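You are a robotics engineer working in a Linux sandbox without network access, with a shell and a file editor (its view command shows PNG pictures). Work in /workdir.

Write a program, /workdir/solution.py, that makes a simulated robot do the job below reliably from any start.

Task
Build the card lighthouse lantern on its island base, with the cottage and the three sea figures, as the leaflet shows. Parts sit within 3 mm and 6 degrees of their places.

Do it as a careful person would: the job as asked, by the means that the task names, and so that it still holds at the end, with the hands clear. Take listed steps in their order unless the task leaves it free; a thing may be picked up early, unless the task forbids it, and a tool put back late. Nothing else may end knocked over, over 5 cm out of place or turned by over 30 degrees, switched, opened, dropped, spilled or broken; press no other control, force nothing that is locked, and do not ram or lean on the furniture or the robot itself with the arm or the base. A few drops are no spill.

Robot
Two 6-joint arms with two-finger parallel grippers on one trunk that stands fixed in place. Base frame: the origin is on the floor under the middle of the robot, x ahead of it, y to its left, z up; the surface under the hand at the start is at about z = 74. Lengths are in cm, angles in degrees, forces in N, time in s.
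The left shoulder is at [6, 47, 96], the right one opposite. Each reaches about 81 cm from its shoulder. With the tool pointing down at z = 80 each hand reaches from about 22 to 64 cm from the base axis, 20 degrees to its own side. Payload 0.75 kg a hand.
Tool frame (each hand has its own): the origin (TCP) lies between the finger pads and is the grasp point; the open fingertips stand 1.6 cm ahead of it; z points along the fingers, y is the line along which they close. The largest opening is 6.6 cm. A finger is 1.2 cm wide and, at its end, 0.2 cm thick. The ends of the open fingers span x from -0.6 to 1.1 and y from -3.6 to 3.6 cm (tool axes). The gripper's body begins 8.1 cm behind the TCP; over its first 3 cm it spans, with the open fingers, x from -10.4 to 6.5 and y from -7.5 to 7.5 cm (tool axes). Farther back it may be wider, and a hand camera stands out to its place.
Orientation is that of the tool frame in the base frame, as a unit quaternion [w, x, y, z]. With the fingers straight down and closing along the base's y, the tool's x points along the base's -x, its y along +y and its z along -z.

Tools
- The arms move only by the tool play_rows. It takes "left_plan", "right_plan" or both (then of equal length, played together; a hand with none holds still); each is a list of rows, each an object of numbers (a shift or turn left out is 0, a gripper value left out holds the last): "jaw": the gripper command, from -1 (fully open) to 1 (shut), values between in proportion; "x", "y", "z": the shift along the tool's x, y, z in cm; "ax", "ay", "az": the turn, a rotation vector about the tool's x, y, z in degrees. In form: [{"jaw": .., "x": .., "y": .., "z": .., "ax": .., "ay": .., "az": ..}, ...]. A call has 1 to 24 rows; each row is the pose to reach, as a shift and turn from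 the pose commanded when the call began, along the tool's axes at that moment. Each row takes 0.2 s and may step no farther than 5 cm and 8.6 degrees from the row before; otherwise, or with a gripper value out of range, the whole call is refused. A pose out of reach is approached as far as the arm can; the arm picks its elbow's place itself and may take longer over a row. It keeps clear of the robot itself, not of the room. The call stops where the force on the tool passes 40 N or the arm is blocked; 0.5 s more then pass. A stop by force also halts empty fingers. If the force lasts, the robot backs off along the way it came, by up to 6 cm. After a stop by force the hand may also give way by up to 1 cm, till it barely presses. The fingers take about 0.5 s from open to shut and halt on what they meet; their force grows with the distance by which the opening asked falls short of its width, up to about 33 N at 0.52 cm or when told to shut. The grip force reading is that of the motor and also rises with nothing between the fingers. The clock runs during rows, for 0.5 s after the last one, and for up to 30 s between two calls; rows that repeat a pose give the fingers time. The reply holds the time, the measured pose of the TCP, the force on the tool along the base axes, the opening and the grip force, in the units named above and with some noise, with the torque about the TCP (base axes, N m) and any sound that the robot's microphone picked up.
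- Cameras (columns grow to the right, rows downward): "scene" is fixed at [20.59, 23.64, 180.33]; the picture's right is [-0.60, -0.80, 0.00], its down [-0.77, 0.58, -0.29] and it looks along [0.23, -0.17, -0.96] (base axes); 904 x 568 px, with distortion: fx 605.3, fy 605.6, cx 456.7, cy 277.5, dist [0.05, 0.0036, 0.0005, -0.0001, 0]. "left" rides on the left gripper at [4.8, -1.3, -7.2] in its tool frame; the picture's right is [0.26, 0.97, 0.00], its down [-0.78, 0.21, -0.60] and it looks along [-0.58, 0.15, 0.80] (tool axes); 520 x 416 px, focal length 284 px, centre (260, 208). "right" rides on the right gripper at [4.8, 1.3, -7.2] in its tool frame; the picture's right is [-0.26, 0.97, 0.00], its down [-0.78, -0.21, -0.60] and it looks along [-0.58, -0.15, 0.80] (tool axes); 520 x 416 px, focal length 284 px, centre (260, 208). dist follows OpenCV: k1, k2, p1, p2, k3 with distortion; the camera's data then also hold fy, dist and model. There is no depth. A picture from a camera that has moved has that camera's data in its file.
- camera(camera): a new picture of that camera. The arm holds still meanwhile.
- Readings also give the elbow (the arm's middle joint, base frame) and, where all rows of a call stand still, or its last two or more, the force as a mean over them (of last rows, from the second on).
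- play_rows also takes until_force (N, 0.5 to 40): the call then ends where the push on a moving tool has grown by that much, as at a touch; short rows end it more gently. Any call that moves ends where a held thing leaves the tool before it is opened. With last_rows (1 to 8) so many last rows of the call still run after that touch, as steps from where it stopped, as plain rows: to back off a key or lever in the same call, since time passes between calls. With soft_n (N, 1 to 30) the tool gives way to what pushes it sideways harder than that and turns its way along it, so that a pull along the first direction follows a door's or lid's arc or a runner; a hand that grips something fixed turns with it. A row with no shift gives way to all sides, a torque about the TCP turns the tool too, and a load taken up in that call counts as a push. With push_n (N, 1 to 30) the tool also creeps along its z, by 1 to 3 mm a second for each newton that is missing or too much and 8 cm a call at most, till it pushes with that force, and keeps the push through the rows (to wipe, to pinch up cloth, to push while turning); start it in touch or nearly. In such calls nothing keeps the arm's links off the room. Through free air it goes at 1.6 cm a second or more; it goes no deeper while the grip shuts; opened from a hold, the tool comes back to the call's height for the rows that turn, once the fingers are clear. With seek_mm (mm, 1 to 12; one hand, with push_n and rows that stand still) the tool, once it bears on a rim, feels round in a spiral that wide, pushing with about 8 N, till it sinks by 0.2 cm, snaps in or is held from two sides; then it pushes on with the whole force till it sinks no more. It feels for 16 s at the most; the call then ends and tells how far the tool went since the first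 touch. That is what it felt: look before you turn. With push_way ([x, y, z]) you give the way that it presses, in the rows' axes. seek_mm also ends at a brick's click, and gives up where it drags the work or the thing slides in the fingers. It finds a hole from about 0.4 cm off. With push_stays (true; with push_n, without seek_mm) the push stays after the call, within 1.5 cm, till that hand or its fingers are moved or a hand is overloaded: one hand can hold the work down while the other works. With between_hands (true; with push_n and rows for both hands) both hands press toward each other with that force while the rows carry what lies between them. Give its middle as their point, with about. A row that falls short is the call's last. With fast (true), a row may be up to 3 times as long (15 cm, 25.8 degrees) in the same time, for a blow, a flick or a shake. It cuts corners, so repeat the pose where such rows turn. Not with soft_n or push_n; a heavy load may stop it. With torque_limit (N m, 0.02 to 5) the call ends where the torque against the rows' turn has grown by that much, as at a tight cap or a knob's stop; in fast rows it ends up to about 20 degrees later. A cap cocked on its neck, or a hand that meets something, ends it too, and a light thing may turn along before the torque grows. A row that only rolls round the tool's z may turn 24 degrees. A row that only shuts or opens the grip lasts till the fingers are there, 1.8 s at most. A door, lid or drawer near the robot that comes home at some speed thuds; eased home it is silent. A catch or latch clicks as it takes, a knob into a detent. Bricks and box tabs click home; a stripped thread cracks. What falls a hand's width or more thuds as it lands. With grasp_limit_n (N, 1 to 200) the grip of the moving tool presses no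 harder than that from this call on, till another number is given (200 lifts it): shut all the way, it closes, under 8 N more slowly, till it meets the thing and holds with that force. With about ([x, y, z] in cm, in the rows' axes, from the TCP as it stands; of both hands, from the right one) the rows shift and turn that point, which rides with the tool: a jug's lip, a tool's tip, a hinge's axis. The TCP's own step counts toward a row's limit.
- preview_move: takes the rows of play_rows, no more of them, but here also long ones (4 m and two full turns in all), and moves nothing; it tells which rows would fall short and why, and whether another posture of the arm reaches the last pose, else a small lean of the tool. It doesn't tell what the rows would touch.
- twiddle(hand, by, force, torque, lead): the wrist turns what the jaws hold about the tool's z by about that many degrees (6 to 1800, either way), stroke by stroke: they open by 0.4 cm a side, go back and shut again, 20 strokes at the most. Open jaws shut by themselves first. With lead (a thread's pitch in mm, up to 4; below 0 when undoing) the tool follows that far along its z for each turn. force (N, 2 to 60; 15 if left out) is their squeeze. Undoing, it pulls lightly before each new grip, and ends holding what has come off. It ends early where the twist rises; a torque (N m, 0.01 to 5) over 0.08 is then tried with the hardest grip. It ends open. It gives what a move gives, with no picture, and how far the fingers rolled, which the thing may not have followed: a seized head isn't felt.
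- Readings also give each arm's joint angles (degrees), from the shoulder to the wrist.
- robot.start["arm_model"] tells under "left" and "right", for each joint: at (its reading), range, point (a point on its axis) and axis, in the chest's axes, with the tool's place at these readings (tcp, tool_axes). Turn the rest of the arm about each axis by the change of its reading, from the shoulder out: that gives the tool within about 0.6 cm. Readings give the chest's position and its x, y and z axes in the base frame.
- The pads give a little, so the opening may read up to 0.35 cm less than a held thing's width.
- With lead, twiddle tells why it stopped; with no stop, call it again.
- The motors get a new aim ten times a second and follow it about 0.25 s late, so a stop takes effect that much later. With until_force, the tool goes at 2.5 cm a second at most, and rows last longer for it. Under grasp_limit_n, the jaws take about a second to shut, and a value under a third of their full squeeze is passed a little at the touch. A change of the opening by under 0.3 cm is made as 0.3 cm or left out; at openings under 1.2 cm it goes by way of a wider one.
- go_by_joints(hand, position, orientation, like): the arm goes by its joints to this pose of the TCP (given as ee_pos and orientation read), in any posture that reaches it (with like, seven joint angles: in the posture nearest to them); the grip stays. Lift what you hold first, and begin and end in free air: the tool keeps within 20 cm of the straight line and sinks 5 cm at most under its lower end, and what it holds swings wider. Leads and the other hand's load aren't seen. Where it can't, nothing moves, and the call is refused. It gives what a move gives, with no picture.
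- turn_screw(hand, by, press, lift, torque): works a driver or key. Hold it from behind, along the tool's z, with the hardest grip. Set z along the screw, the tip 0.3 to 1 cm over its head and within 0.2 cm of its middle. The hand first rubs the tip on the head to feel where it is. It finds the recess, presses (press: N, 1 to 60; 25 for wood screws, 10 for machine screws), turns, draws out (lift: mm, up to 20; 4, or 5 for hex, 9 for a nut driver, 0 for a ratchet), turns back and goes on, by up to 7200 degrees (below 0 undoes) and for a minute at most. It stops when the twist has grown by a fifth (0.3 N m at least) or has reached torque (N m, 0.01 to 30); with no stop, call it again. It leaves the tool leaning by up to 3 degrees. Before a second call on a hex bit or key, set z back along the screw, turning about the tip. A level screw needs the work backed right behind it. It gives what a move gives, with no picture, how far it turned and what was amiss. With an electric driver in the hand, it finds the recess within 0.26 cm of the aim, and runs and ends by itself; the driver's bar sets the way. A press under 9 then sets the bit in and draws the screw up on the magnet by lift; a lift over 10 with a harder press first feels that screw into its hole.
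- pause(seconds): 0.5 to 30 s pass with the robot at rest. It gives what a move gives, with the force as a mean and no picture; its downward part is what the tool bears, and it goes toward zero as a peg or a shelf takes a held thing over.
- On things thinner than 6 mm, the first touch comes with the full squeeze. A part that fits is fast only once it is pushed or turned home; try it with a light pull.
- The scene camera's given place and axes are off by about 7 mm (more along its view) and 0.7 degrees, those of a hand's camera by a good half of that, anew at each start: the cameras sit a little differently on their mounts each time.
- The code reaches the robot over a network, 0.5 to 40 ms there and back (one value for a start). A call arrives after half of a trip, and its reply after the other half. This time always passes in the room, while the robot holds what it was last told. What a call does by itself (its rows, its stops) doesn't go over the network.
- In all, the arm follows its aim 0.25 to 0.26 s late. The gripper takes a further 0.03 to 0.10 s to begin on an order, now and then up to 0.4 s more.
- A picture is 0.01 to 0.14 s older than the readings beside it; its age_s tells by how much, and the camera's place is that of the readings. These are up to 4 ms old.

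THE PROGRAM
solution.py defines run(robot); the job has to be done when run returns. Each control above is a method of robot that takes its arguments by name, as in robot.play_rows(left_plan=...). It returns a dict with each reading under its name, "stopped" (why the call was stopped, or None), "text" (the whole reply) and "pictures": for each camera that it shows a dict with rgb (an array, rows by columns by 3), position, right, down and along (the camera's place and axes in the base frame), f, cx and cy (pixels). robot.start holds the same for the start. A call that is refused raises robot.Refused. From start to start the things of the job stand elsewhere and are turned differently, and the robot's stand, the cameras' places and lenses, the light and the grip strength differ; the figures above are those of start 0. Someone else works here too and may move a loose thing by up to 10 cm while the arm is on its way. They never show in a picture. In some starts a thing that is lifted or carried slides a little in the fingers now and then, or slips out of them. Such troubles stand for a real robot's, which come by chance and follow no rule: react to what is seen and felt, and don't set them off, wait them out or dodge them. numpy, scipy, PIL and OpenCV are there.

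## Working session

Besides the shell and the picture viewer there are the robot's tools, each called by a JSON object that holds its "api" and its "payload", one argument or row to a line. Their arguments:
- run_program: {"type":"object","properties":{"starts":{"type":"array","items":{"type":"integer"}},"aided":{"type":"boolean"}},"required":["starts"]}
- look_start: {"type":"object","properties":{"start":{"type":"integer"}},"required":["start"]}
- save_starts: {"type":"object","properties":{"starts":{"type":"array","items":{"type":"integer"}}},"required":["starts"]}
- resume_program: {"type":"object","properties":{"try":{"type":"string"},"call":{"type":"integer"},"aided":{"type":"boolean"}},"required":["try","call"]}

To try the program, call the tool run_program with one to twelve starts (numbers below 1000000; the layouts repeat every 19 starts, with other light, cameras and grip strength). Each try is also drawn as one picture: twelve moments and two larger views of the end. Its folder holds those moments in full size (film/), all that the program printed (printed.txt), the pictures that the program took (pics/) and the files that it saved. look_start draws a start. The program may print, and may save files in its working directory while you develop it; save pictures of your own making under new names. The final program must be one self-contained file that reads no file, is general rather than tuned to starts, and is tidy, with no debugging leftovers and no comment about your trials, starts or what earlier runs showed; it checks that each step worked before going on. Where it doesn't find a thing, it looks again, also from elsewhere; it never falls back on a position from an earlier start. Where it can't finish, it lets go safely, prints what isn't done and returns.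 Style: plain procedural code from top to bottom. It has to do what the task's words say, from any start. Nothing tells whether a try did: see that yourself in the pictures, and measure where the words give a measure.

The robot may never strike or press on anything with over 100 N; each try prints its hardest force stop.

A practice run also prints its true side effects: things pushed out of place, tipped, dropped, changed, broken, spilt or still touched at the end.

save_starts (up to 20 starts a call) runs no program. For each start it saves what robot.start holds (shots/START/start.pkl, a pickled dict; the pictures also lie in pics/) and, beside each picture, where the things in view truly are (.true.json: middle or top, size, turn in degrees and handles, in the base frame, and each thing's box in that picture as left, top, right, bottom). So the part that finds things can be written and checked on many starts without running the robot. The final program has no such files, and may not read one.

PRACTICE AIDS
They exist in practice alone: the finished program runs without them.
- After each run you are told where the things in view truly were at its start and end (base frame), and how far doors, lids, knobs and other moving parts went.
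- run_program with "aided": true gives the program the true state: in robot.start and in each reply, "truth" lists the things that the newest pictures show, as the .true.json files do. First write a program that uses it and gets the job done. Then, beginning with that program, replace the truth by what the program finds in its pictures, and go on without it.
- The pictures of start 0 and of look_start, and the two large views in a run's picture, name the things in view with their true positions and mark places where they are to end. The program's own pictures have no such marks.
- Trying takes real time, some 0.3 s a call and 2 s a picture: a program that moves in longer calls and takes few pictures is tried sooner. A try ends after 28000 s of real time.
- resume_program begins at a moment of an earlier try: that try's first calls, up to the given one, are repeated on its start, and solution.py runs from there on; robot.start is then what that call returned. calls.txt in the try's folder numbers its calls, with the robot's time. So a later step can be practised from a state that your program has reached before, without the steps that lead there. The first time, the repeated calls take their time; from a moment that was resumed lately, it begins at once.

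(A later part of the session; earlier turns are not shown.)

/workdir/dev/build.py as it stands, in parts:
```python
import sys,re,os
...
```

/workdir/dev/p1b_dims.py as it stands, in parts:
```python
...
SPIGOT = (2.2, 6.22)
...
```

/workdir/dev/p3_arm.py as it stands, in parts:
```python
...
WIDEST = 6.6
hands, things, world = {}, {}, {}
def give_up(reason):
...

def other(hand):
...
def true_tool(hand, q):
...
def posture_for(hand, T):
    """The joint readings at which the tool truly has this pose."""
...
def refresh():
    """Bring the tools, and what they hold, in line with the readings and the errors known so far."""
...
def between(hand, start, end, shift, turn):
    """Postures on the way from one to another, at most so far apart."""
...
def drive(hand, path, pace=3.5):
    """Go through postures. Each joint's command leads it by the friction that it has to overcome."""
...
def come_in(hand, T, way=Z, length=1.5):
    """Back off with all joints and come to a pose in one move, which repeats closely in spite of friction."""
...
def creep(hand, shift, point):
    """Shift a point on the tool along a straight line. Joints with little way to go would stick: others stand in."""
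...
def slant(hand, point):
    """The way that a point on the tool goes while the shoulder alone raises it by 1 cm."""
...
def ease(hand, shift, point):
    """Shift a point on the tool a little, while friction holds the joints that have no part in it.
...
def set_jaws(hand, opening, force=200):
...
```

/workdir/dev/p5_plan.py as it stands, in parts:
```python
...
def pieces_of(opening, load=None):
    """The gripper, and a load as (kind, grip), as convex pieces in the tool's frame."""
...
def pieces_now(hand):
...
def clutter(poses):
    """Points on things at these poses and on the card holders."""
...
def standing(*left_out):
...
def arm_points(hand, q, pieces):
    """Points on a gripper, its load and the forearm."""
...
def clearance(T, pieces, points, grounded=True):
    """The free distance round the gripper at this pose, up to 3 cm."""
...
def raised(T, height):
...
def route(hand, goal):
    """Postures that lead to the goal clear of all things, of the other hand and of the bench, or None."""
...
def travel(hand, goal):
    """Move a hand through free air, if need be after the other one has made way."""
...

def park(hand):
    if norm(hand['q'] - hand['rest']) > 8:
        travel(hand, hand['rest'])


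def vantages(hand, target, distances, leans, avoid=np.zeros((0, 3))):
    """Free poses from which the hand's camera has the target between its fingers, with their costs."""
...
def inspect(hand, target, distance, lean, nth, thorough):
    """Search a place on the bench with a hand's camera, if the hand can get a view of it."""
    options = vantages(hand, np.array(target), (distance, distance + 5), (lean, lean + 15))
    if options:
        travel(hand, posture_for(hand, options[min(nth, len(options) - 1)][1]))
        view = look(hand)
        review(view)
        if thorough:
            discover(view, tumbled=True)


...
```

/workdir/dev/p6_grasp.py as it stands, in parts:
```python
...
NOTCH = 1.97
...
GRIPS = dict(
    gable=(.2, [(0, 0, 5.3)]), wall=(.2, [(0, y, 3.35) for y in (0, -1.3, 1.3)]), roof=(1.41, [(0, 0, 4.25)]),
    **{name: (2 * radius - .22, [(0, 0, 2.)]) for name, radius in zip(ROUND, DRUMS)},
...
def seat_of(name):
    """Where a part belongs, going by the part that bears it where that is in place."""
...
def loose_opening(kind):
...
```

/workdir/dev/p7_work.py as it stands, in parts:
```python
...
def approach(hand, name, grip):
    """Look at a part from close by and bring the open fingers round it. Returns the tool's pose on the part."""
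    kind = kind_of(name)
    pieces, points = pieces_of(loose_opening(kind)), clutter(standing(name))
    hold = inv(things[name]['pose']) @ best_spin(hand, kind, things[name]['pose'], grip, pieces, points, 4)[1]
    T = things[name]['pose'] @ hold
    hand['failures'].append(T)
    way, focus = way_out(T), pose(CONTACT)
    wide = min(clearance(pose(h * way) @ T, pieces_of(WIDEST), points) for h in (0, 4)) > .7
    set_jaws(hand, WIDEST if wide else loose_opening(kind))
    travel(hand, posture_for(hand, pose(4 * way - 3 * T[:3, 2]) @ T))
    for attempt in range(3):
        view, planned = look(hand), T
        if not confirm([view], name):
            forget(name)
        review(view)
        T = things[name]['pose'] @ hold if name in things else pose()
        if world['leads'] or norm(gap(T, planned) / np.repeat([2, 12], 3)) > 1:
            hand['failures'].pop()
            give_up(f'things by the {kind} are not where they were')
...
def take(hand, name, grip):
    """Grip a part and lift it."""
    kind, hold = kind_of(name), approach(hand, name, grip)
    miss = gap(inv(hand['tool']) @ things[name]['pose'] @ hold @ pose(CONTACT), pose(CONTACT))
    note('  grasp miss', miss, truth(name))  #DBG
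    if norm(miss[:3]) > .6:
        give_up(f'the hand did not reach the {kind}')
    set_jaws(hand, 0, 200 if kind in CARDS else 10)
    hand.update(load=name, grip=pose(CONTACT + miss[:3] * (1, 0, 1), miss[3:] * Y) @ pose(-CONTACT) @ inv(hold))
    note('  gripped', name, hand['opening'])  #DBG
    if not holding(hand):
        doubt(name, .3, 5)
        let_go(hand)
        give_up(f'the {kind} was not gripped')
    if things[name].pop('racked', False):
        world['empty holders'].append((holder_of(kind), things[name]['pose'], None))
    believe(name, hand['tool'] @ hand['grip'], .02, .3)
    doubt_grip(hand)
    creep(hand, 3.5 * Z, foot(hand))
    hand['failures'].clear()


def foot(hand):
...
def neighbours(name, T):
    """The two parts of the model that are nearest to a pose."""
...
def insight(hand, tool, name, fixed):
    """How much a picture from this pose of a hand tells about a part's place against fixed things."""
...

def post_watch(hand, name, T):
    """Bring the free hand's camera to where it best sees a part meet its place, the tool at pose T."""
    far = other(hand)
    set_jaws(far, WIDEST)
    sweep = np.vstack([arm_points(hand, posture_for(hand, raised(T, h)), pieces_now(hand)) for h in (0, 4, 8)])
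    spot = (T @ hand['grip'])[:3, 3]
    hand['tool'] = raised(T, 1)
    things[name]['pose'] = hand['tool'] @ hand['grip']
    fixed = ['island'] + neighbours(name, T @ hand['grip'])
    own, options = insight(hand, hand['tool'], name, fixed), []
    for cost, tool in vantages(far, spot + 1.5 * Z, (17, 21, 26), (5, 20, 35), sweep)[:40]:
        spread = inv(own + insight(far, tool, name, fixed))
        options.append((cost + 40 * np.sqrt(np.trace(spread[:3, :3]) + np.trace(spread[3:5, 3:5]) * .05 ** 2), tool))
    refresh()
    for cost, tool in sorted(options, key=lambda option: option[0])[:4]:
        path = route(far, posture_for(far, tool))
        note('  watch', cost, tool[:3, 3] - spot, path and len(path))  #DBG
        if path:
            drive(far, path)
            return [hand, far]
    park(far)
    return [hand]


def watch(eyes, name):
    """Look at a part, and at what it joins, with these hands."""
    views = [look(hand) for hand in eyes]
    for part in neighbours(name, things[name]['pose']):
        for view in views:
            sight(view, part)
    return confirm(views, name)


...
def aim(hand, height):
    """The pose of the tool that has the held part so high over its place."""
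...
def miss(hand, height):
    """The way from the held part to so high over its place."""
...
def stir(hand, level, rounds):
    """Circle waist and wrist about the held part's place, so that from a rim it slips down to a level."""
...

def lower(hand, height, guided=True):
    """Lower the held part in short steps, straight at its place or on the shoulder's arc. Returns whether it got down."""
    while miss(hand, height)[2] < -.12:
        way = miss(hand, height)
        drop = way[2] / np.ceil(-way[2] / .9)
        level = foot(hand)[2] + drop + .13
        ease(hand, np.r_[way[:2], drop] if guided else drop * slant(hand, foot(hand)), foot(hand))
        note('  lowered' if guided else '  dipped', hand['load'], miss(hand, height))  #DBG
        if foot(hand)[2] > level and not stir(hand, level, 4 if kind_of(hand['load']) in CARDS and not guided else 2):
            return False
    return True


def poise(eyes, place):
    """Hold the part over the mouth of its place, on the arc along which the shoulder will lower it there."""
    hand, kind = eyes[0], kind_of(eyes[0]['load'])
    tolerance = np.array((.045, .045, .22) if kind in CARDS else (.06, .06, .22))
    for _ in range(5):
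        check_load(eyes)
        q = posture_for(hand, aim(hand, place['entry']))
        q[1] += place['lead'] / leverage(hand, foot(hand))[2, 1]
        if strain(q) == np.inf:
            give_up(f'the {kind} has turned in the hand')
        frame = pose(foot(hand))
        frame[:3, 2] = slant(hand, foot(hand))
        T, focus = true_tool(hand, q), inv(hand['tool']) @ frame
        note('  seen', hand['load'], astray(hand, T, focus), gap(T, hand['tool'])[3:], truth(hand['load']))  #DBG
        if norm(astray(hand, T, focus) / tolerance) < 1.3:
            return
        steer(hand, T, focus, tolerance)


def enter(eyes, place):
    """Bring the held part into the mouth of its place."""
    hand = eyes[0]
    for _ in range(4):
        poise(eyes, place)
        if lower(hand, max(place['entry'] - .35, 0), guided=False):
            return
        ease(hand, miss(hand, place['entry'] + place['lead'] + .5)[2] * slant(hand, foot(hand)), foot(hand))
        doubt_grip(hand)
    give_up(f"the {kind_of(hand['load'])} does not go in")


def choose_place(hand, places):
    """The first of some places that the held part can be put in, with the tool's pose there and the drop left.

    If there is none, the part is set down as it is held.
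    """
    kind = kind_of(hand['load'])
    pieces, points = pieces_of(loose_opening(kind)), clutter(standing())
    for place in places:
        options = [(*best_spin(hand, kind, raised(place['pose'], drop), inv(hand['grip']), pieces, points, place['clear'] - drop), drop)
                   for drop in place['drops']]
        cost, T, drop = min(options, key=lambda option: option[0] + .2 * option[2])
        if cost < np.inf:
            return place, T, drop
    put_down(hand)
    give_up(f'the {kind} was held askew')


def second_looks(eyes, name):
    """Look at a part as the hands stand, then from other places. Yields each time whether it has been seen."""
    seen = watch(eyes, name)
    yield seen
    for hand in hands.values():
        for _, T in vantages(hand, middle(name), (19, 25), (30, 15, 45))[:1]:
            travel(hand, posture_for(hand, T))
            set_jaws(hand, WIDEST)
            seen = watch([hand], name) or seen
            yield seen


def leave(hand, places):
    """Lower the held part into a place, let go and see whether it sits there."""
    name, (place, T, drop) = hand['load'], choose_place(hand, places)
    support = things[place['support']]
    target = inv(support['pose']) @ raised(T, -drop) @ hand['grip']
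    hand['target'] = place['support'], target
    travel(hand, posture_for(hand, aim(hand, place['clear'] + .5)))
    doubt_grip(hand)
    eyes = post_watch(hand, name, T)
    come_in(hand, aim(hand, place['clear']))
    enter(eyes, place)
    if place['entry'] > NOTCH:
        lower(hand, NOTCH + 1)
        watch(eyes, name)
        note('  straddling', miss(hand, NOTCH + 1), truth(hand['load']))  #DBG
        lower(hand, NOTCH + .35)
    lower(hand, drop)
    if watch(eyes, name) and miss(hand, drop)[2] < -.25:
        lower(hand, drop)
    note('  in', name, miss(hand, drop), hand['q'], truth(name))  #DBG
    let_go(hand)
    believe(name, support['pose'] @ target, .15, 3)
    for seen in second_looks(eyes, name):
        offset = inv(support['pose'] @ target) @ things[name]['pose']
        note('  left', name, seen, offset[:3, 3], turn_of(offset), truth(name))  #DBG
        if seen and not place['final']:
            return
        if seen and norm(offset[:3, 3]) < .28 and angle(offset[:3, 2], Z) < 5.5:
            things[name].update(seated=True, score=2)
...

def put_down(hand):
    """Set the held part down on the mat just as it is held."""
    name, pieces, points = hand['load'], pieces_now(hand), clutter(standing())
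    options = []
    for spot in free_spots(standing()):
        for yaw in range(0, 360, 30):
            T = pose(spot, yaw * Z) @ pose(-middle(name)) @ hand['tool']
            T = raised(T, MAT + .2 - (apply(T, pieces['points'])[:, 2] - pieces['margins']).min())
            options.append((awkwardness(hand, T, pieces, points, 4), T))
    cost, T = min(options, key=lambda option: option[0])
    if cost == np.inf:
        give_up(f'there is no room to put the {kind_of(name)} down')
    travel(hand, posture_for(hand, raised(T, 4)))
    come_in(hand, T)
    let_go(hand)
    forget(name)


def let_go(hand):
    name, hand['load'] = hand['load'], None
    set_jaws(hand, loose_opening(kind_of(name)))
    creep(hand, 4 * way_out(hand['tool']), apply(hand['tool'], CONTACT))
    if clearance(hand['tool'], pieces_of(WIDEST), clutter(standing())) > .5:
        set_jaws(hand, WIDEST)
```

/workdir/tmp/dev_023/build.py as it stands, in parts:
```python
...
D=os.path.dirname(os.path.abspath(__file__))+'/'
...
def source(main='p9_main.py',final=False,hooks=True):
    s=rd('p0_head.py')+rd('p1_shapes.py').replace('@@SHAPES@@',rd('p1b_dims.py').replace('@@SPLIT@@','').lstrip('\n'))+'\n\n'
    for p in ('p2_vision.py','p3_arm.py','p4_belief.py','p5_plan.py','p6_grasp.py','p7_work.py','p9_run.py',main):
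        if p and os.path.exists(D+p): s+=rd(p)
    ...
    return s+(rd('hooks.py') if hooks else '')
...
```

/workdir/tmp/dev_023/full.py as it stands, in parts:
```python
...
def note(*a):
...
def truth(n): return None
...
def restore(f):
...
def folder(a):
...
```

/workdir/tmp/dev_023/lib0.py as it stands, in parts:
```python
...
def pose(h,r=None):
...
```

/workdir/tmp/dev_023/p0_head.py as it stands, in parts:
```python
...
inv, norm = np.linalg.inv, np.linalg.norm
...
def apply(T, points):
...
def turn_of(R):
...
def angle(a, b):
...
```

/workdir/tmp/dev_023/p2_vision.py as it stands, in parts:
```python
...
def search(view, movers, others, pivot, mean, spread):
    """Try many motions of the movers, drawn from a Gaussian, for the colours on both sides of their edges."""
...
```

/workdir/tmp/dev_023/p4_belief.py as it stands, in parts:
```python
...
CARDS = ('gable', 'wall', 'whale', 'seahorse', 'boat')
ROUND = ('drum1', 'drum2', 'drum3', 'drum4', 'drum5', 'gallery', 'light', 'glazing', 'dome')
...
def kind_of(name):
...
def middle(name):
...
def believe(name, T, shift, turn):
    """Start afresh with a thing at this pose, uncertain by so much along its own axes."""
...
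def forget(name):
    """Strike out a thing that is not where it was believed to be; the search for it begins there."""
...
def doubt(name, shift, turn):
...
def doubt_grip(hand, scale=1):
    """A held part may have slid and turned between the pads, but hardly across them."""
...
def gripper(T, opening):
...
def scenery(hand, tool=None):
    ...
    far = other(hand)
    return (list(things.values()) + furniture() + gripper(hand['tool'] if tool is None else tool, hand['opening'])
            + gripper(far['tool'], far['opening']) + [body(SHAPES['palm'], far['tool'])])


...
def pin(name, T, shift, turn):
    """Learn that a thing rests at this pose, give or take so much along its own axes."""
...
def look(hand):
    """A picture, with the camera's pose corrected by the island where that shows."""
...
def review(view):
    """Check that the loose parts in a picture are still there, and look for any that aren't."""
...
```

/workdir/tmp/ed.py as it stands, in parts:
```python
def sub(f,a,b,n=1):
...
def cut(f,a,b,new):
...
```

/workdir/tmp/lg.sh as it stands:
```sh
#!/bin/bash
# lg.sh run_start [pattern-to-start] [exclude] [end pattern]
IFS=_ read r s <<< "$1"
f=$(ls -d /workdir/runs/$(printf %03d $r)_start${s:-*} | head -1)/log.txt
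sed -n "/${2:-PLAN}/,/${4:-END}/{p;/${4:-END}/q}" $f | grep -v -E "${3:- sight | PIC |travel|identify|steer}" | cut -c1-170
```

View /workdir/tmp/a.png

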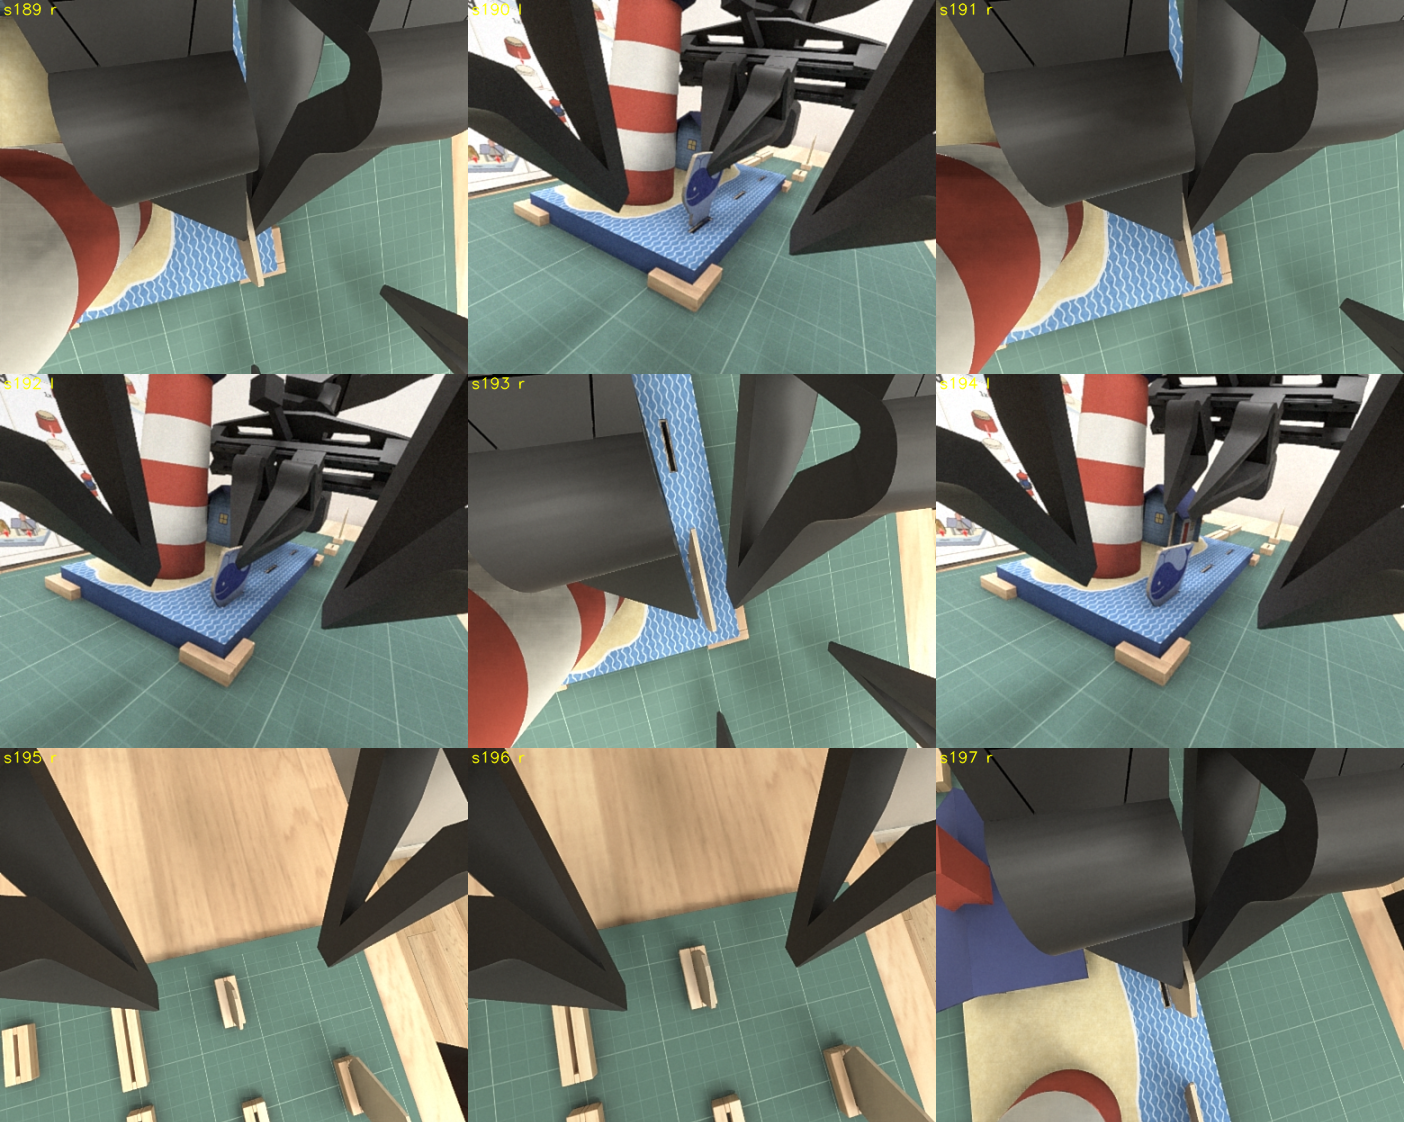

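```bash
cd /workdir; export OMP_NUM_THREADS=1; bash tmp/lg.sh 23_21 "left whale" " sight |identify|descent| ease" "grasp miss"; cat > tmp/r1.py <<'E'
import sys; sys.path.insert(0,'/workdir/dev')
from full import *
import re
for a,n in (('23_21',194),('23_31',170),('23_23',None),('23_37',None)):
    d=folder(a); L=open(d+'/log.txt').read().split('\n'); i=max(k for k,l in enumerate(L) if 'left whale' in l)
    n=int(re.search(r'PIC (\d+)',[l for l in L[:i] if 'PIC' in l][-1]).group(1))
    l=[l for l in L[i:] if 'travel' in l][0]; print(l)
    restore(d+'/s%03d.pk'%n); h=hands[l.split()[2]]; goal=np.array(re.findall(r'\[([^\]]*)\]',l)[0].split(),float)
    h['opening']=6.6 if 0 else h['opening']
    pts=clutter(standing())
    for op in (h['opening'],6.6):
        h['opening']=op; P=pieces_now(h)
        print('open',op,'start clearance',clearance(h['tool'],P,pts))
        print(' direct',np.array([clearance(true_tool(h,q),P,pts) for q in between(h,h['q'],goal,1,5)[:14]]))
        t=time.time(); path=route(h,goal); print(' new',path and len(path),time.time()-t)
        if path: print(np.array([clearance(true_tool(h,q),P,pts) for a,b in zip([h['q']]+path,path) for q in between(h,a,b,1,5)][:24]))
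E
python tmp/r1.py; cat > tmp/st3.py <<'E'
import re,glob,sys,numpy as np,collections
np.set_printoptions(precision=2,suppress=True,linewidth=170)
S=collections.defaultdict(list); D=collections.defaultdict(list)
for f in sorted(glob.glob(f'runs/{int(sys.argv[1]):03d}_*/log.txt')):
    L=open(f).read().split('\n')
    for i,l in enumerate(L):
        if 'dipped' in l and ' seen ' in L[i-2]:
            n=l.split('dipped ')[1].split(' [')[0]; k=0
            while 'stir' in L[i+1+k]: k+=1
            v=[np.array(x.split(),float) for x in re.findall(r'\[([^\]]*)\]',L[i-1])]
            S[n].append(k); D[n].append(np.r_[np.array(re.findall(r'\[([^\]]*)\]',l)[0].split(),float),v[1]])
for n in S: print(n.ljust(9),str(S[n]).ljust(40),np.mean(D[n],0),np.std(D[n],0)[:3])
E
python tmp/st3.py 23
```

```text
711|1081|1811   seen whale [0.46 0.38 -1.17] [0.51 -0.60 0.08] ([47.8, 5.4, 80.4], -90.0, 90)
713|1084|1812    steer [0.09 0.01 0.32] [-0.02 0.02 -0.05 -0.05 -0.09 0.21]
715|1086|1815    steer [-0.00 0.04 0.03] [0.02 -0.01 -0.04 -0.10 -0.18 0.30]
716|1086|1815 PIC 189 right [1.40 1.34 1.34]
717|1086|1816 PIC 190 left [1.36 1.32 1.37]
717|1086|1816   seen whale [-0.01 0.01 0.06] [0.16 -0.01 -0.18] ([48.0, 5.5, 79.1], -90.0, 90)
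718|1087|1817   dipped whale [-0.20 -0.06 -0.39]
719|1088|1820     stir 0 [-0.23 -0.07 -1.03]
720|1089|1823     stir 1 [-0.29 -0.11 -1.04]
721|1089|1826     stir 2 [0.07 -0.04 -0.94]
722|1090|1829     stir 3 [0.12 0.14 -0.88]
723|1091|1832     stir 4 [0.09 0.15 -0.90]
724|1092|1836     stir 5 [-0.20 0.10 -0.89]
725|1092|1839     stir 6 [-0.15 -0.10 -0.75]
726|1093|1842   lowered whale [-0.02 -0.02 -0.21]
727|1094|1845     stir 0 [-0.12 -0.06 -0.07]
728|1094|1845 PIC 191 right [1.35 1.30 1.29]
729|1094|1846 PIC 192 left [1.30 1.27 1.31]
729|1094|1847   in whale [-0.07 -0.05 -0.08] [42.81 57.31 58.80 49.61 38.48 102.31] ([48.0, 5.5, 77.8], -90.0, 90)
732|1098|1851 PIC 193 right [1.39 1.35 1.34]
733|1098|1852 PIC 194 left [1.39 1.34 1.39]
733|1098|1852   left whale True [0.05 0.06 0.06] [-0.26 0.08 -0.30] ([48.0, 5.5, 77.8], -90.0, 90)
733|1098|1853 PLAN seahorse 0.27 right 25.00 True [47.80 -1.96 75.47]
734|1101|1859 travel right [9.34 16.07 109.50 29.62 51.05 82.78] 3
736|1105|1864 PIC 195 right [1.22 1.19 1.17]
738|1107|1865    steer [-0.13 -0.20 0.22] [-0.01 0.12 0.28 0.17 -0.36 -0.00]
740|1109|1866    steer [-0.03 -0.03 0.08] [-0.07 0.31 0.11 0.20 -0.07 0.01]
741|1109|1866 PIC 196 right [1.14 1.11 1.10]
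744|1111|1868   grasp miss [0.07 -0.00 0.02 0.14 -0.14 -0.17] ([45.0, -30.5, 78.1], -90.0, 90)
734|1101|1859 travel right [9.34 16.07 109.50 29.62 51.05 82.78] 3
open 1.39 start clearance 0.27983856
 direct [0.49 0.63 0.94 1.14 1.19 0.9  0.57 0.43 0.59 0.69 0.76 0.89 1.03 1.2 ]
 new 3 0.12358927726745605
[0.34 0.43 1.15 1.52 1.76 1.76 2.04 2.71 3.   3.   3.   3.   3.   3.   3.   3.   3.   3.   3.   3.   3.   3.   3.   3.  ]
open 6.6 start clearance -0.78126144
 direct [-0.59 -0.48 -0.23  0.05  0.46  0.78  0.45  0.42  0.09 -0.25 -0.42 -0.33 -0.31 -0.14]
 new 3 0.17911577224731445
[-0.6  -0.37  0.09  0.65  1.11  1.49  1.73  2.14  2.54  2.92  3.    3.    3.    3.    3.    3.    3.    3.    3.    3.    3.    3.    3.    3.  ]
661|867|1415 travel right [6.09 15.74 105.47 6.43 59.38 -92.32] 1
open 1.38 start clearance 0.0073165894
 direct [0.45 0.47 0.71 0.71 1.53 1.66 1.7  2.01 2.97 2.85 2.76 3.   3.   3.  ]
 new 1 0.052350759506225586
[0.45 0.47 0.71 0.71 1.53 1.66 1.7  2.01 2.97 2.85 2.76 3.   3.   3.   3.   3.   3.   3.   3.   3.   3.   3.   3.   3.  ]
open 6.6 start clearance -0.73241186
 direct [-0.72 -0.6  -0.16  0.09  0.5   0.89  1.25  1.66  2.21  2.69  2.76  3.    3.    3.  ]
 new 3 0.11659765243530273
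[-0.72 -0.34  0.15  0.61  1.03  1.43  1.88  2.39  2.84  3.    3.    3.    3.    3.    3.    3.    3.    3.    3.    3.    3.    3.    3.    3.  ]
684|901|1383 travel right [14.54 9.36 114.69 6.27 55.90 102.13] 1
open 1.38 start clearance -0.096221924
 direct [0.45 0.58 0.89 1.25 1.35 1.58 1.57 1.35 1.26 1.55 2.01 2.62 2.85 3.  ]
 new 3 0.12759995460510254
[0.4  0.83 1.3  1.58 2.08 2.45 3.   3.   3.   3.   3.   3.   3.   3.   3.   3.   3.   3.   3.   3.   3.   3.   3.   3.  ]
open 6.6 start clearance -0.8709831
 direct [-0.65 -0.28  0.04  0.31  0.62  1.02  1.45  1.11  1.08  0.71  0.43  0.36  0.46  0.69]
 new 3 0.13218331336975098
[-0.78 -0.4   0.13  0.71  1.06  1.45  1.84  2.35  2.77  3.    3.    3.    3.    3.    3.    3.    3.    3.    3.    3.    3.    3.    3.    3.  ]
811|963|1776 travel right [16.48 9.38 116.31 18.04 50.69 94.97] 3
open 1.38 start clearance 0.4432068
 direct [0.56 0.83 0.95 1.35 1.41 1.17 0.89 0.79 0.91 1.4  1.59 1.78 1.99 2.21]
 new 3 0.05886197090148926
[0.58 1.1  1.57 2.17 2.54 2.59 2.75 3.   3.   3.   3.   3.   3.   3.   3.   3.   3.   3.   3.   3.   3.   3.   3.   3.  ]
open 6.6 start clearance -0.6380062
 direct [-0.47 -0.27 -0.08  0.16  0.67  1.06  0.78  0.79  0.51  0.19 -0.06 -0.37 -0.32 -0.18]
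 new 3 0.05933785438537598
[-0.39 -0.04  0.48  1.1   1.76  2.17  2.47  2.31  2.11  2.18  2.19  2.31  2.45  2.66  2.88  3.    3.    3.    3.    3.    3.    3.    3.    3.  ]
gable a   [2, 1, 2, 0, 1, 0, 6, 1, 0, 8]           [ 0.    0.02 -0.22 -0.01 -0.24  0.14 -0.13 -0.22  0.18] [0.04 0.04 0.11]
gable b   [1, 7, 0, 0, 2, 1, 1, 1, 4, 10]          [-0.01  0.04 -0.22 -0.01 -0.23  0.1  -0.13 -0.12  0.18] [0.05 0.03 0.11]
wall a    [0, 0, 0, 0, 0, 0, 0, 0, 0, 0]           [ 0.07  0.11  0.17 -0.04  0.06  0.22  0.03 -0.23 -0.  ] [0.07 0.07 0.11]
wall b    [0, 0, 0, 0, 0, 0, 0, 0, 0, 0, 0]        [ 0.04  0.06  0.07 -0.04 -0.05  0.27  0.07 -0.3  -0.13] [0.04 0.07 0.08]
roof      [0, 0, 3, 0, 11, 12, 3, 5, 1, 0, 0]      [-0.07  0.   -0.42 -0.01 -0.23  0.18 -0.11 -0.26  0.06] [0.09 0.09 0.42]
drum1     [0, 0, 1, 0, 0, 0, 1, 1, 3]              [ 0.03 -0.01 -0.11 -0.02 -0.1   0.09  0.   -0.25 -0.03] [0.05 0.05 0.13]
drum2     [0, 0, 1, 1, 0, 1, 1, 1, 0]              [ 0.07 -0.02 -0.11 -0.02 -0.14  0.1  -0.03 -0.12 -0.01] [0.03 0.07 0.12]
drum3     [0, 0, 1, 0, 1, 1, 0, 10, 1, 0, 4, 0, 0, 0, 0, 1] [-0.02  0.03 -0.17 -0.01 -0.19  0.08 -0.05 -0.22 -0.  ] [0.09 0.09 0.24]
drum4     [0, 1, 1, 0, 1, 0, 0, 1]                 [ 0.05 -0.02 -0.04 -0.01 -0.11  0.18 -0.03 -0.18  0.01] [0.05 0.04 0.15]
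drum5     [3, 0, 0, 0, 1, 0, 0, 0]                 [ 0.06 -0.02 -0.03 -0.03 -0.07  0.17  0.   -0.08  0.01] [0.08 0.06 0.27]
gallery   [1, 2, 1, 0, 0, 0, 0, 2]                 [ 0.04  0.04 -0.11 -0.   -0.14  0.15 -0.16 -0.25  0.15] [0.05 0.06 0.18]
light     [0, 0, 0, 0, 0, 0, 0, 0, 0]              [ 0.04  0.03  0.07 -0.04  0.01  0.14 -0.   -0.13 -0.02] [0.07 0.09 0.13]
glazing   [1, 0, 0, 0, 0, 0, 0, 0, 0, 0]           [-0.06  0.12 -2.37 -0.03 -0.12  0.38 -0.07 -0.41 -0.05] [0.07 0.09 0.23]
dome      [0, 0, 0, 0, 0, 0, 0, 3]                 [ 0.03  0.06 -0.02 -0.04 -0.11  0.24 -0.06 -0.35 -0.03] [0.06 0.07 0.24]
whale     [7, 7, 7, 7, 7, 6, 7, 7]                 [-0.17 -0.04 -0.41 -0.03 -0.26 -0.14  0.1  -0.22  0.04] [0.09 0.05 0.05]
seahorse  [4, 1, 4, 5, 4, 4, 5, 4]                 [-0.04  0.03 -0.27 -0.01 -0.33  0.15 -0.04 -0.24 -0.03] [0.04 0.04 0.02]
boat      [0, 6, 3, 5, 1, 0, 12, 7]                [-0.05  0.05 -0.32 -0.03 -0.34  0.1  -0.12 -0.14  0.06] [0.08 0.1  0.19]
```

```bash
cd /workdir/dev; PYTHONPATH=../tmp python - <<'E'
from ed import *
sub('p6_grasp.py',"roof=(1.41, [(0, 0, 4.25)])","roof=(1.55, [(0, 0, 4.25)])")
sub('p5_plan.py','''def park(hand):''','''def widen(hand):
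    """Open an empty hand fully, out of its camera's way, where there is room for that."""
    if hand['jaw'] > -1 and clearance(hand['tool'], pieces_of(WIDEST), clutter(standing())) > .5:
        set_jaws(hand, WIDEST)


def park(hand):''')
sub('p5_plan.py','''        view = look(hand)
        review(view)''','''        widen(hand)
        view = look(hand)
        review(view)''')
sub('p7_work.py','''    set_jaws(hand, WIDEST if wide else loose_opening(kind))
    travel(hand, posture_for(hand, pose(4 * way - 3 * T[:3, 2]) @ T))
''','''    opening = WIDEST if wide else loose_opening(kind)
    if opening < hand['opening']:
        set_jaws(hand, opening)
    travel(hand, posture_for(hand, pose(4 * way - 3 * T[:3, 2]) @ T))
    set_jaws(hand, opening)
''')
cut('p7_work.py','def post_watch(','def watch(','''def post_watch(hand, name, T):
    """Bring the free hand's camera to where it best sees a part meet its place, the tool at pose T.

    Returns the hands that watch.
    """
    far, spot = other(hand), (T @ hand['grip'])[:3, 3]
    sweep = np.vstack([arm_points(hand, posture_for(hand, raised(T, h)), pieces_now(hand)) for h in (0, 4, 8)])
    fixed = ['island'] + neighbours(name, T @ hand['grip'])
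    for distances, leans in (((17, 21, 26), (5, 20, 35)), ((26, 33), (20, 35, 50))):
        hand['tool'] = raised(T, 1)
        things[name]['pose'] = hand['tool'] @ hand['grip']
        own, options = insight(hand, hand['tool'], name, fixed), []
        for cost, tool in vantages(far, spot + 1.5 * Z, distances, leans, sweep)[:40]:
            spread = inv(own + insight(far, tool, name, fixed))
            options.append((cost + 40 * np.sqrt(np.trace(spread[:3, :3]) + np.trace(spread[3:5, 3:5]) * .05 ** 2), tool))
        refresh()
        for cost, tool in sorted(options, key=lambda option: option[0])[:4]:
            path = route(far, posture_for(far, tool))
            note('  watch', cost, tool[:3, 3] - spot, path and len(path))  #DBG
            if path:
                drive(far, path)
                widen(far)
                return [hand, far]
    park(far)
    widen(far)
    return [hand, far]


''')
sub('p4_belief.py',"gripper(hand['tool'] if tool is None else tool, hand['opening'])","gripper(hand['tool'] if tool is None else tool, hand['opening'])")
cut('p7_work.py','def lower(','def poise(','''def lower(hand, height, guided=True, rounds=2):
    """Lower the held part in short steps, straight at its place or on the shoulder's arc. Returns whether it got down."""
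    while miss(hand, height)[2] < -.12:
        way = miss(hand, height)
        drop = way[2] / np.ceil(-way[2] / .9)
        level = foot(hand)[2] + drop + .13
        ease(hand, np.r_[way[:2], drop] if guided else drop * slant(hand, foot(hand)), foot(hand))
        note('  lowered' if guided else '  dipped', hand['load'], miss(hand, height))  #DBG
        if guided and miss(hand, height)[2] > -.25:
            break
        if foot(hand)[2] > level and not stir(hand, level, rounds):
            return False
    return True


def line_up(hand, gate, lead):
    """Ease the held part on to the arc along which the shoulder will lower it to a height, by a lead above that."""
    for _ in range(4):
        arc = slant(hand, foot(hand))
        way = miss(hand, gate) + lead * arc
        note('  lining', hand['load'], way - way[2] * arc, way[2])  #DBG
        if norm(way - way[2] * arc) < .06 and abs(way[2]) < .25:
            break
        ease(hand, way, foot(hand))


''')
cut('p7_work.py','def enter(','def choose_place(','''def enter(eyes, place):
    """Bring the held part into the mouth of its place."""
    hand = eyes[0]
    for _ in range(4):
        poise(eyes, place)
        for lead in np.arange(place['lead'], .4, -.8)[1:]:
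            line_up(hand, place['entry'], lead)
        if lower(hand, max(place['entry'] - .35, 0), False, 4 if kind_of(hand['load']) in CARDS else 2):
            return
        ease(hand, miss(hand, place['entry'] + place['lead'] + .5)[2] * slant(hand, foot(hand)), foot(hand))
        doubt_grip(hand)
    give_up(f"the {kind_of(hand['load'])} does not go in")


def interlock(eyes):
    """Bring the notches of the held wall down over the gables. Raised far, it would draw them out."""
    hand = eyes[0]
    lower(hand, NOTCH + 1)
    for _ in range(4):
        watch(eyes, hand['load'])
        note('  straddling', miss(hand, NOTCH), truth(hand['load']))  #DBG
        if miss(hand, NOTCH)[2] > .3:
            break
        line_up(hand, NOTCH, .4)
        if lower(hand, NOTCH - .35, False, 1):
            break
        ease(hand, .4 * slant(hand, foot(hand)), foot(hand))
        doubt_grip(hand, 2)


def plumb(hand):
    """The tower's joints have play: draw the held part, and with it those below, on to the tower's axis."""
    for _ in range(3):
        way = (apply(things['island']['pose'], (*SPIGOT, 0)) - foot(hand)) * (1, 1, 0)
        note('  plumb', hand['load'], way)  #DBG
        if norm(way) < .1:
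            break
        ease(hand, way, foot(hand))
    for name in filter(seated, ROUND):
        doubt(name, (.06, .06, 0), 0)


''')
cut('p7_work.py','def second_looks(','def put_down(','''def second_looks(eyes, name):
    """Look at a part as the hands stand, then from other places. Yields each time whether it has been seen."""
    seen = watch(eyes, name)
    yield seen
    for hand in hands.values():
        for _, T in vantages(hand, middle(name), (19, 25), (30, 15, 45))[:1]:
            travel(hand, posture_for(hand, T))
            widen(hand)
            seen = watch([hand], name) or seen
            yield seen


def half_in(name):
    """Whether a part is a wall that stands between the gables, where it may only go down."""
    offset = (inv(seat_of(name)['pose']) @ things[name]['pose'])[:3, 3]
    return kind_of(name) == 'wall' and norm(offset[:2]) < 1 and offset[2] < NOTCH + 1


def leave(hand, places):
    """Lower the held part into a place, let go and see whether it sits there."""
    name, (place, T, drop) = hand['load'], choose_place(hand, places)
    support = things[place['support']]
    target = inv(support['pose']) @ raised(T, -drop) @ hand['grip']
    hand['target'] = place['support'], target
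    if half_in(name):
        eyes = post_watch(hand, name, T)
    else:
        travel(hand, posture_for(hand, aim(hand, place['clear'] + .5)))
        doubt_grip(hand)
        eyes = post_watch(hand, name, T)
        come_in(hand, aim(hand, place['clear']))
        enter(eyes, place)
    if kind_of(name) == 'wall':
        interlock(eyes)
    lower(hand, drop)
    if watch(eyes, name) and miss(hand, drop)[2] < -.25:
        lower(hand, drop)
    if name in ROUND and place['final']:
        plumb(hand)
    note('  in', name, miss(hand, drop), hand['q'], truth(name))  #DBG
    let_go(hand)
    believe(name, support['pose'] @ target, .15, 3)
    for seen in second_looks(eyes, name):
        offset = inv(support['pose'] @ target) @ things[name]['pose']
        note('  left', name, seen, offset[:3, 3], turn_of(offset), truth(name))  #DBG
        if seen and not place['final']:
            return
        if seen and norm(offset[:3, 3]) < .28 and angle(offset[:3, 2], Z) < 5.5:
            things[name].update(seated=True, score=2)
            if name in ROUND:
                pin(name, support['pose'] @ target, (.05, .05, .015), (.2, .2, 90))
            return
    if not seen:
        forget(name)
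    give_up(f'the {kind_of(name)} is not where it was put')


''')
sub('p7_work.py','''    if clearance(hand['tool'], pieces_of(WIDEST), clutter(standing())) > .5:
        set_jaws(hand, WIDEST)
''','''    widen(hand)
''')
sub('p7_work.py','''    creep(hand, 3.5 * Z, foot(hand))
''','''    if not half_in(name):
        creep(hand, 3.5 * Z, foot(hand))
''')
E
cd ..; grep -h "sight .* \(drum[1-5]\|gallery\|glazing\) " runs/023_start2[1348]/log.txt | awk '{n[$4]++; if ($5<($4=="gallery"||$4=="glazing"?.45:.6)) b[$4]++} END{for(k in n) print k,n[k],b[k]}'; bash tmp/lg.sh 23_21 "PLAN glazing" " sight | PIC |identify|descent|steer" "PLAN dome" | head -70
```

```text
drum1 122 1
drum2 124 
drum3 122 
drum4 119 3
drum5 115 
gallery 149 2
glazing 115 16
520|860|1409 PLAN glazing 0.46 left 35.00 True [54.65 4.19 90.36]
521|863|1410 travel left [-22.49 43.88 67.38 36.43 68.57 -95.44] 3
527|871|1416     ease [0.23 0.70 0.00 0.00 -0.74 0.00] [-0.06 -0.18 0.10 0.13 -0.38 -0.17]
528|872|1416     ease [0.12 1.04 0.00 0.00 -0.56 0.00] [-0.06 -0.31 0.15 0.05 -0.64 -0.10]
529|872|1416     ease [0.15 1.03 0.00 0.00 -0.34 0.00] [0.01 -0.10 0.01 -0.17 -0.33 0.27]
530|873|1417     ease [0.08 0.08 0.00 0.00 0.00 0.00] [0.04 -0.02 -0.02 -0.00 -0.21 0.03]
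531|874|1417     ease [-0.09 0.00 0.00 0.00 0.46 0.00] [0.05 0.00 0.00 0.09 -0.16 -0.18]
531|874|1417   grasp miss [0.06 0.05 -0.02 -0.20 -0.30 0.05] ([61.4, 37.7, 76.0], -156.0, 0)
532|878|1419   gripped glazing 3.89
533|880|1421 travel left [-40.30 39.64 46.29 -2.63 61.37 7.08] 3
535|886|1425   watch 1.61 [-9.04 -12.18 9.50] 1
540|889|1430   seen glazing [-0.07 -0.14 -1.41] [-2.88 -2.28 -0.03] ([54.9, 4.2, 97.3], 95.0, 1)
546|894|1436   seen glazing [-0.01 0.02 -0.01] [-0.14 -0.02 0.02] ([54.7, 4.1, 95.9], 95.0, 2)
547|896|1438     ease [-0.00 0.72 0.00 0.00 0.00 0.00] [-0.04 -0.34 0.31 -0.45 -0.40 0.12]
547|896|1438   dipped glazing [-0.02 0.26 -2.71]
548|896|1438     stir 0 [-0.09 0.22 -2.66]
549|897|1439     ease [-0.00 0.71 0.00 0.00 0.00 0.00] [0.02 -0.23 0.02 0.18 -0.52 0.09]
549|897|1439   dipped glazing [-0.27 0.24 -1.96]
550|898|1439     stir 0 [-0.26 0.25 -1.94]
551|898|1440     ease [-0.00 0.74 0.00 0.00 0.00 0.00] [-0.00 0.02 -0.06 -0.04 -0.32 -0.12]
551|898|1440   dipped glazing [-0.31 0.32 -0.93]
552|899|1441     ease [-0.00 0.41 0.00 0.00 0.00 0.00] [0.01 -0.28 0.00 -0.06 -0.22 0.03]
552|899|1441   dipped glazing [-0.36 0.37 -0.84]
553|900|1441     stir 0 [-0.32 0.36 -0.81]
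554|901|1443     ease [-0.00 0.49 0.00 0.00 0.00 0.00] [-0.00 -0.34 -0.00 -0.10 -0.42 -0.01]
554|901|1443   dipped glazing [-0.41 0.47 -0.48]
555|902|1446     stir 0 [-0.43 0.51 -0.71]
556|903|1451     stir 1 [-0.51 0.45 -0.70]
557|904|1455     stir 2 [-0.41 0.33 -0.61]
558|904|1458     stir 3 [-0.29 0.24 -0.61]
559|905|1462     stir 4 [-0.12 0.43 -0.62]
560|906|1467     stir 5 [-0.18 0.65 -0.61]
561|907|1472     stir 6 [-0.63 0.56 -0.67]
562|908|1478     stir 7 [-0.70 0.24 -0.62]
563|909|1482     stir 8 [-0.60 0.18 -0.56]
564|910|1487     stir 9 [-0.23 0.05 -0.36]
565|910|1490     ease [-0.09 0.23 0.00 0.00 0.49 0.00] [0.01 -0.25 -0.00 0.19 -0.50 0.10]
565|910|1490   lowered glazing [-0.22 0.07 -0.38]
566|911|1493     stir 0 [-0.23 0.09 -0.41]
567|912|1496     stir 1 [-0.29 0.09 -0.42]
568|912|1500     stir 2 [-0.09 -0.11 -0.31]
569|913|1503     stir 3 [-0.06 -0.11 -0.31]
570|914|1506     stir 4 [0.15 0.09 -0.29]
571|915|1509     stir 5 [0.13 0.32 -0.39]
572|916|1512     stir 6 [-0.14 0.36 -0.36]
573|916|1515     stir 7 [-0.23 0.17 -0.31]
574|917|1519     stir 8 [-0.10 -0.13 -0.19]
575|918|1522     stir 9 [0.14 -0.23 -0.12]
576|919|1527     ease [-0.08 0.23 0.00 0.00 -0.72 0.00] [0.04 -0.12 -0.07 0.02 -0.03 0.50]
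576|919|1527   lowered glazing [-0.09 -0.03 -0.20]
577|920|1530     stir 0 [-0.26 0.15 -0.20]
578|921|1533     stir 1 [-0.32 0.13 -0.16]
579|922|1537     stir 2 [-0.19 -0.01 -0.14]
580|922|1540     stir 3 [-0.00 -0.04 -0.07]
583|925|1556     ease [0.00 0.52 0.00 0.00 0.00 0.00] [0.06 -0.50 -0.10 -0.27 -0.01 0.23]
583|925|1556   lowered glazing [-0.07 0.09 -0.65]
584|926|1560     stir 0 [-0.36 0.26 -0.62]
585|927|1563     stir 1 [-0.31 0.22 -0.57]
586|928|1566     stir 2 [-0.25 0.03 -0.52]
587|928|1569     stir 3 [-0.13 -0.00 -0.47]
588|929|1572     stir 4 [0.09 0.13 -0.47]
589|930|1576     stir 5 [0.15 0.24 -0.51]
590|931|1579     stir 6 [-0.21 0.26 -0.52]
591|931|1583     stir 7 [-0.34 0.12 -0.51]
592|932|1586     stir 8 [-0.11 -0.15 -0.35]
593|933|1589     stir 9 [0.04 -0.14 -0.36]
594|934|1593     stir 10 [0.20 0.05 -0.38]
595|934|1597     stir 11 [0.13 0.33 -0.48]
595|934|1597   in glazing [0.13 0.33 -0.48] [-40.42 39.52 57.20 -3.70 50.38 7.91] ([54.6, 3.9, 93.1], 90.0, 3)
600|941|1606   left glazing True [0.02 0.19 0.48] [-11.94 0.89 0.83] ([55.0, 4.1, 92.8], 87.0, 12)
```

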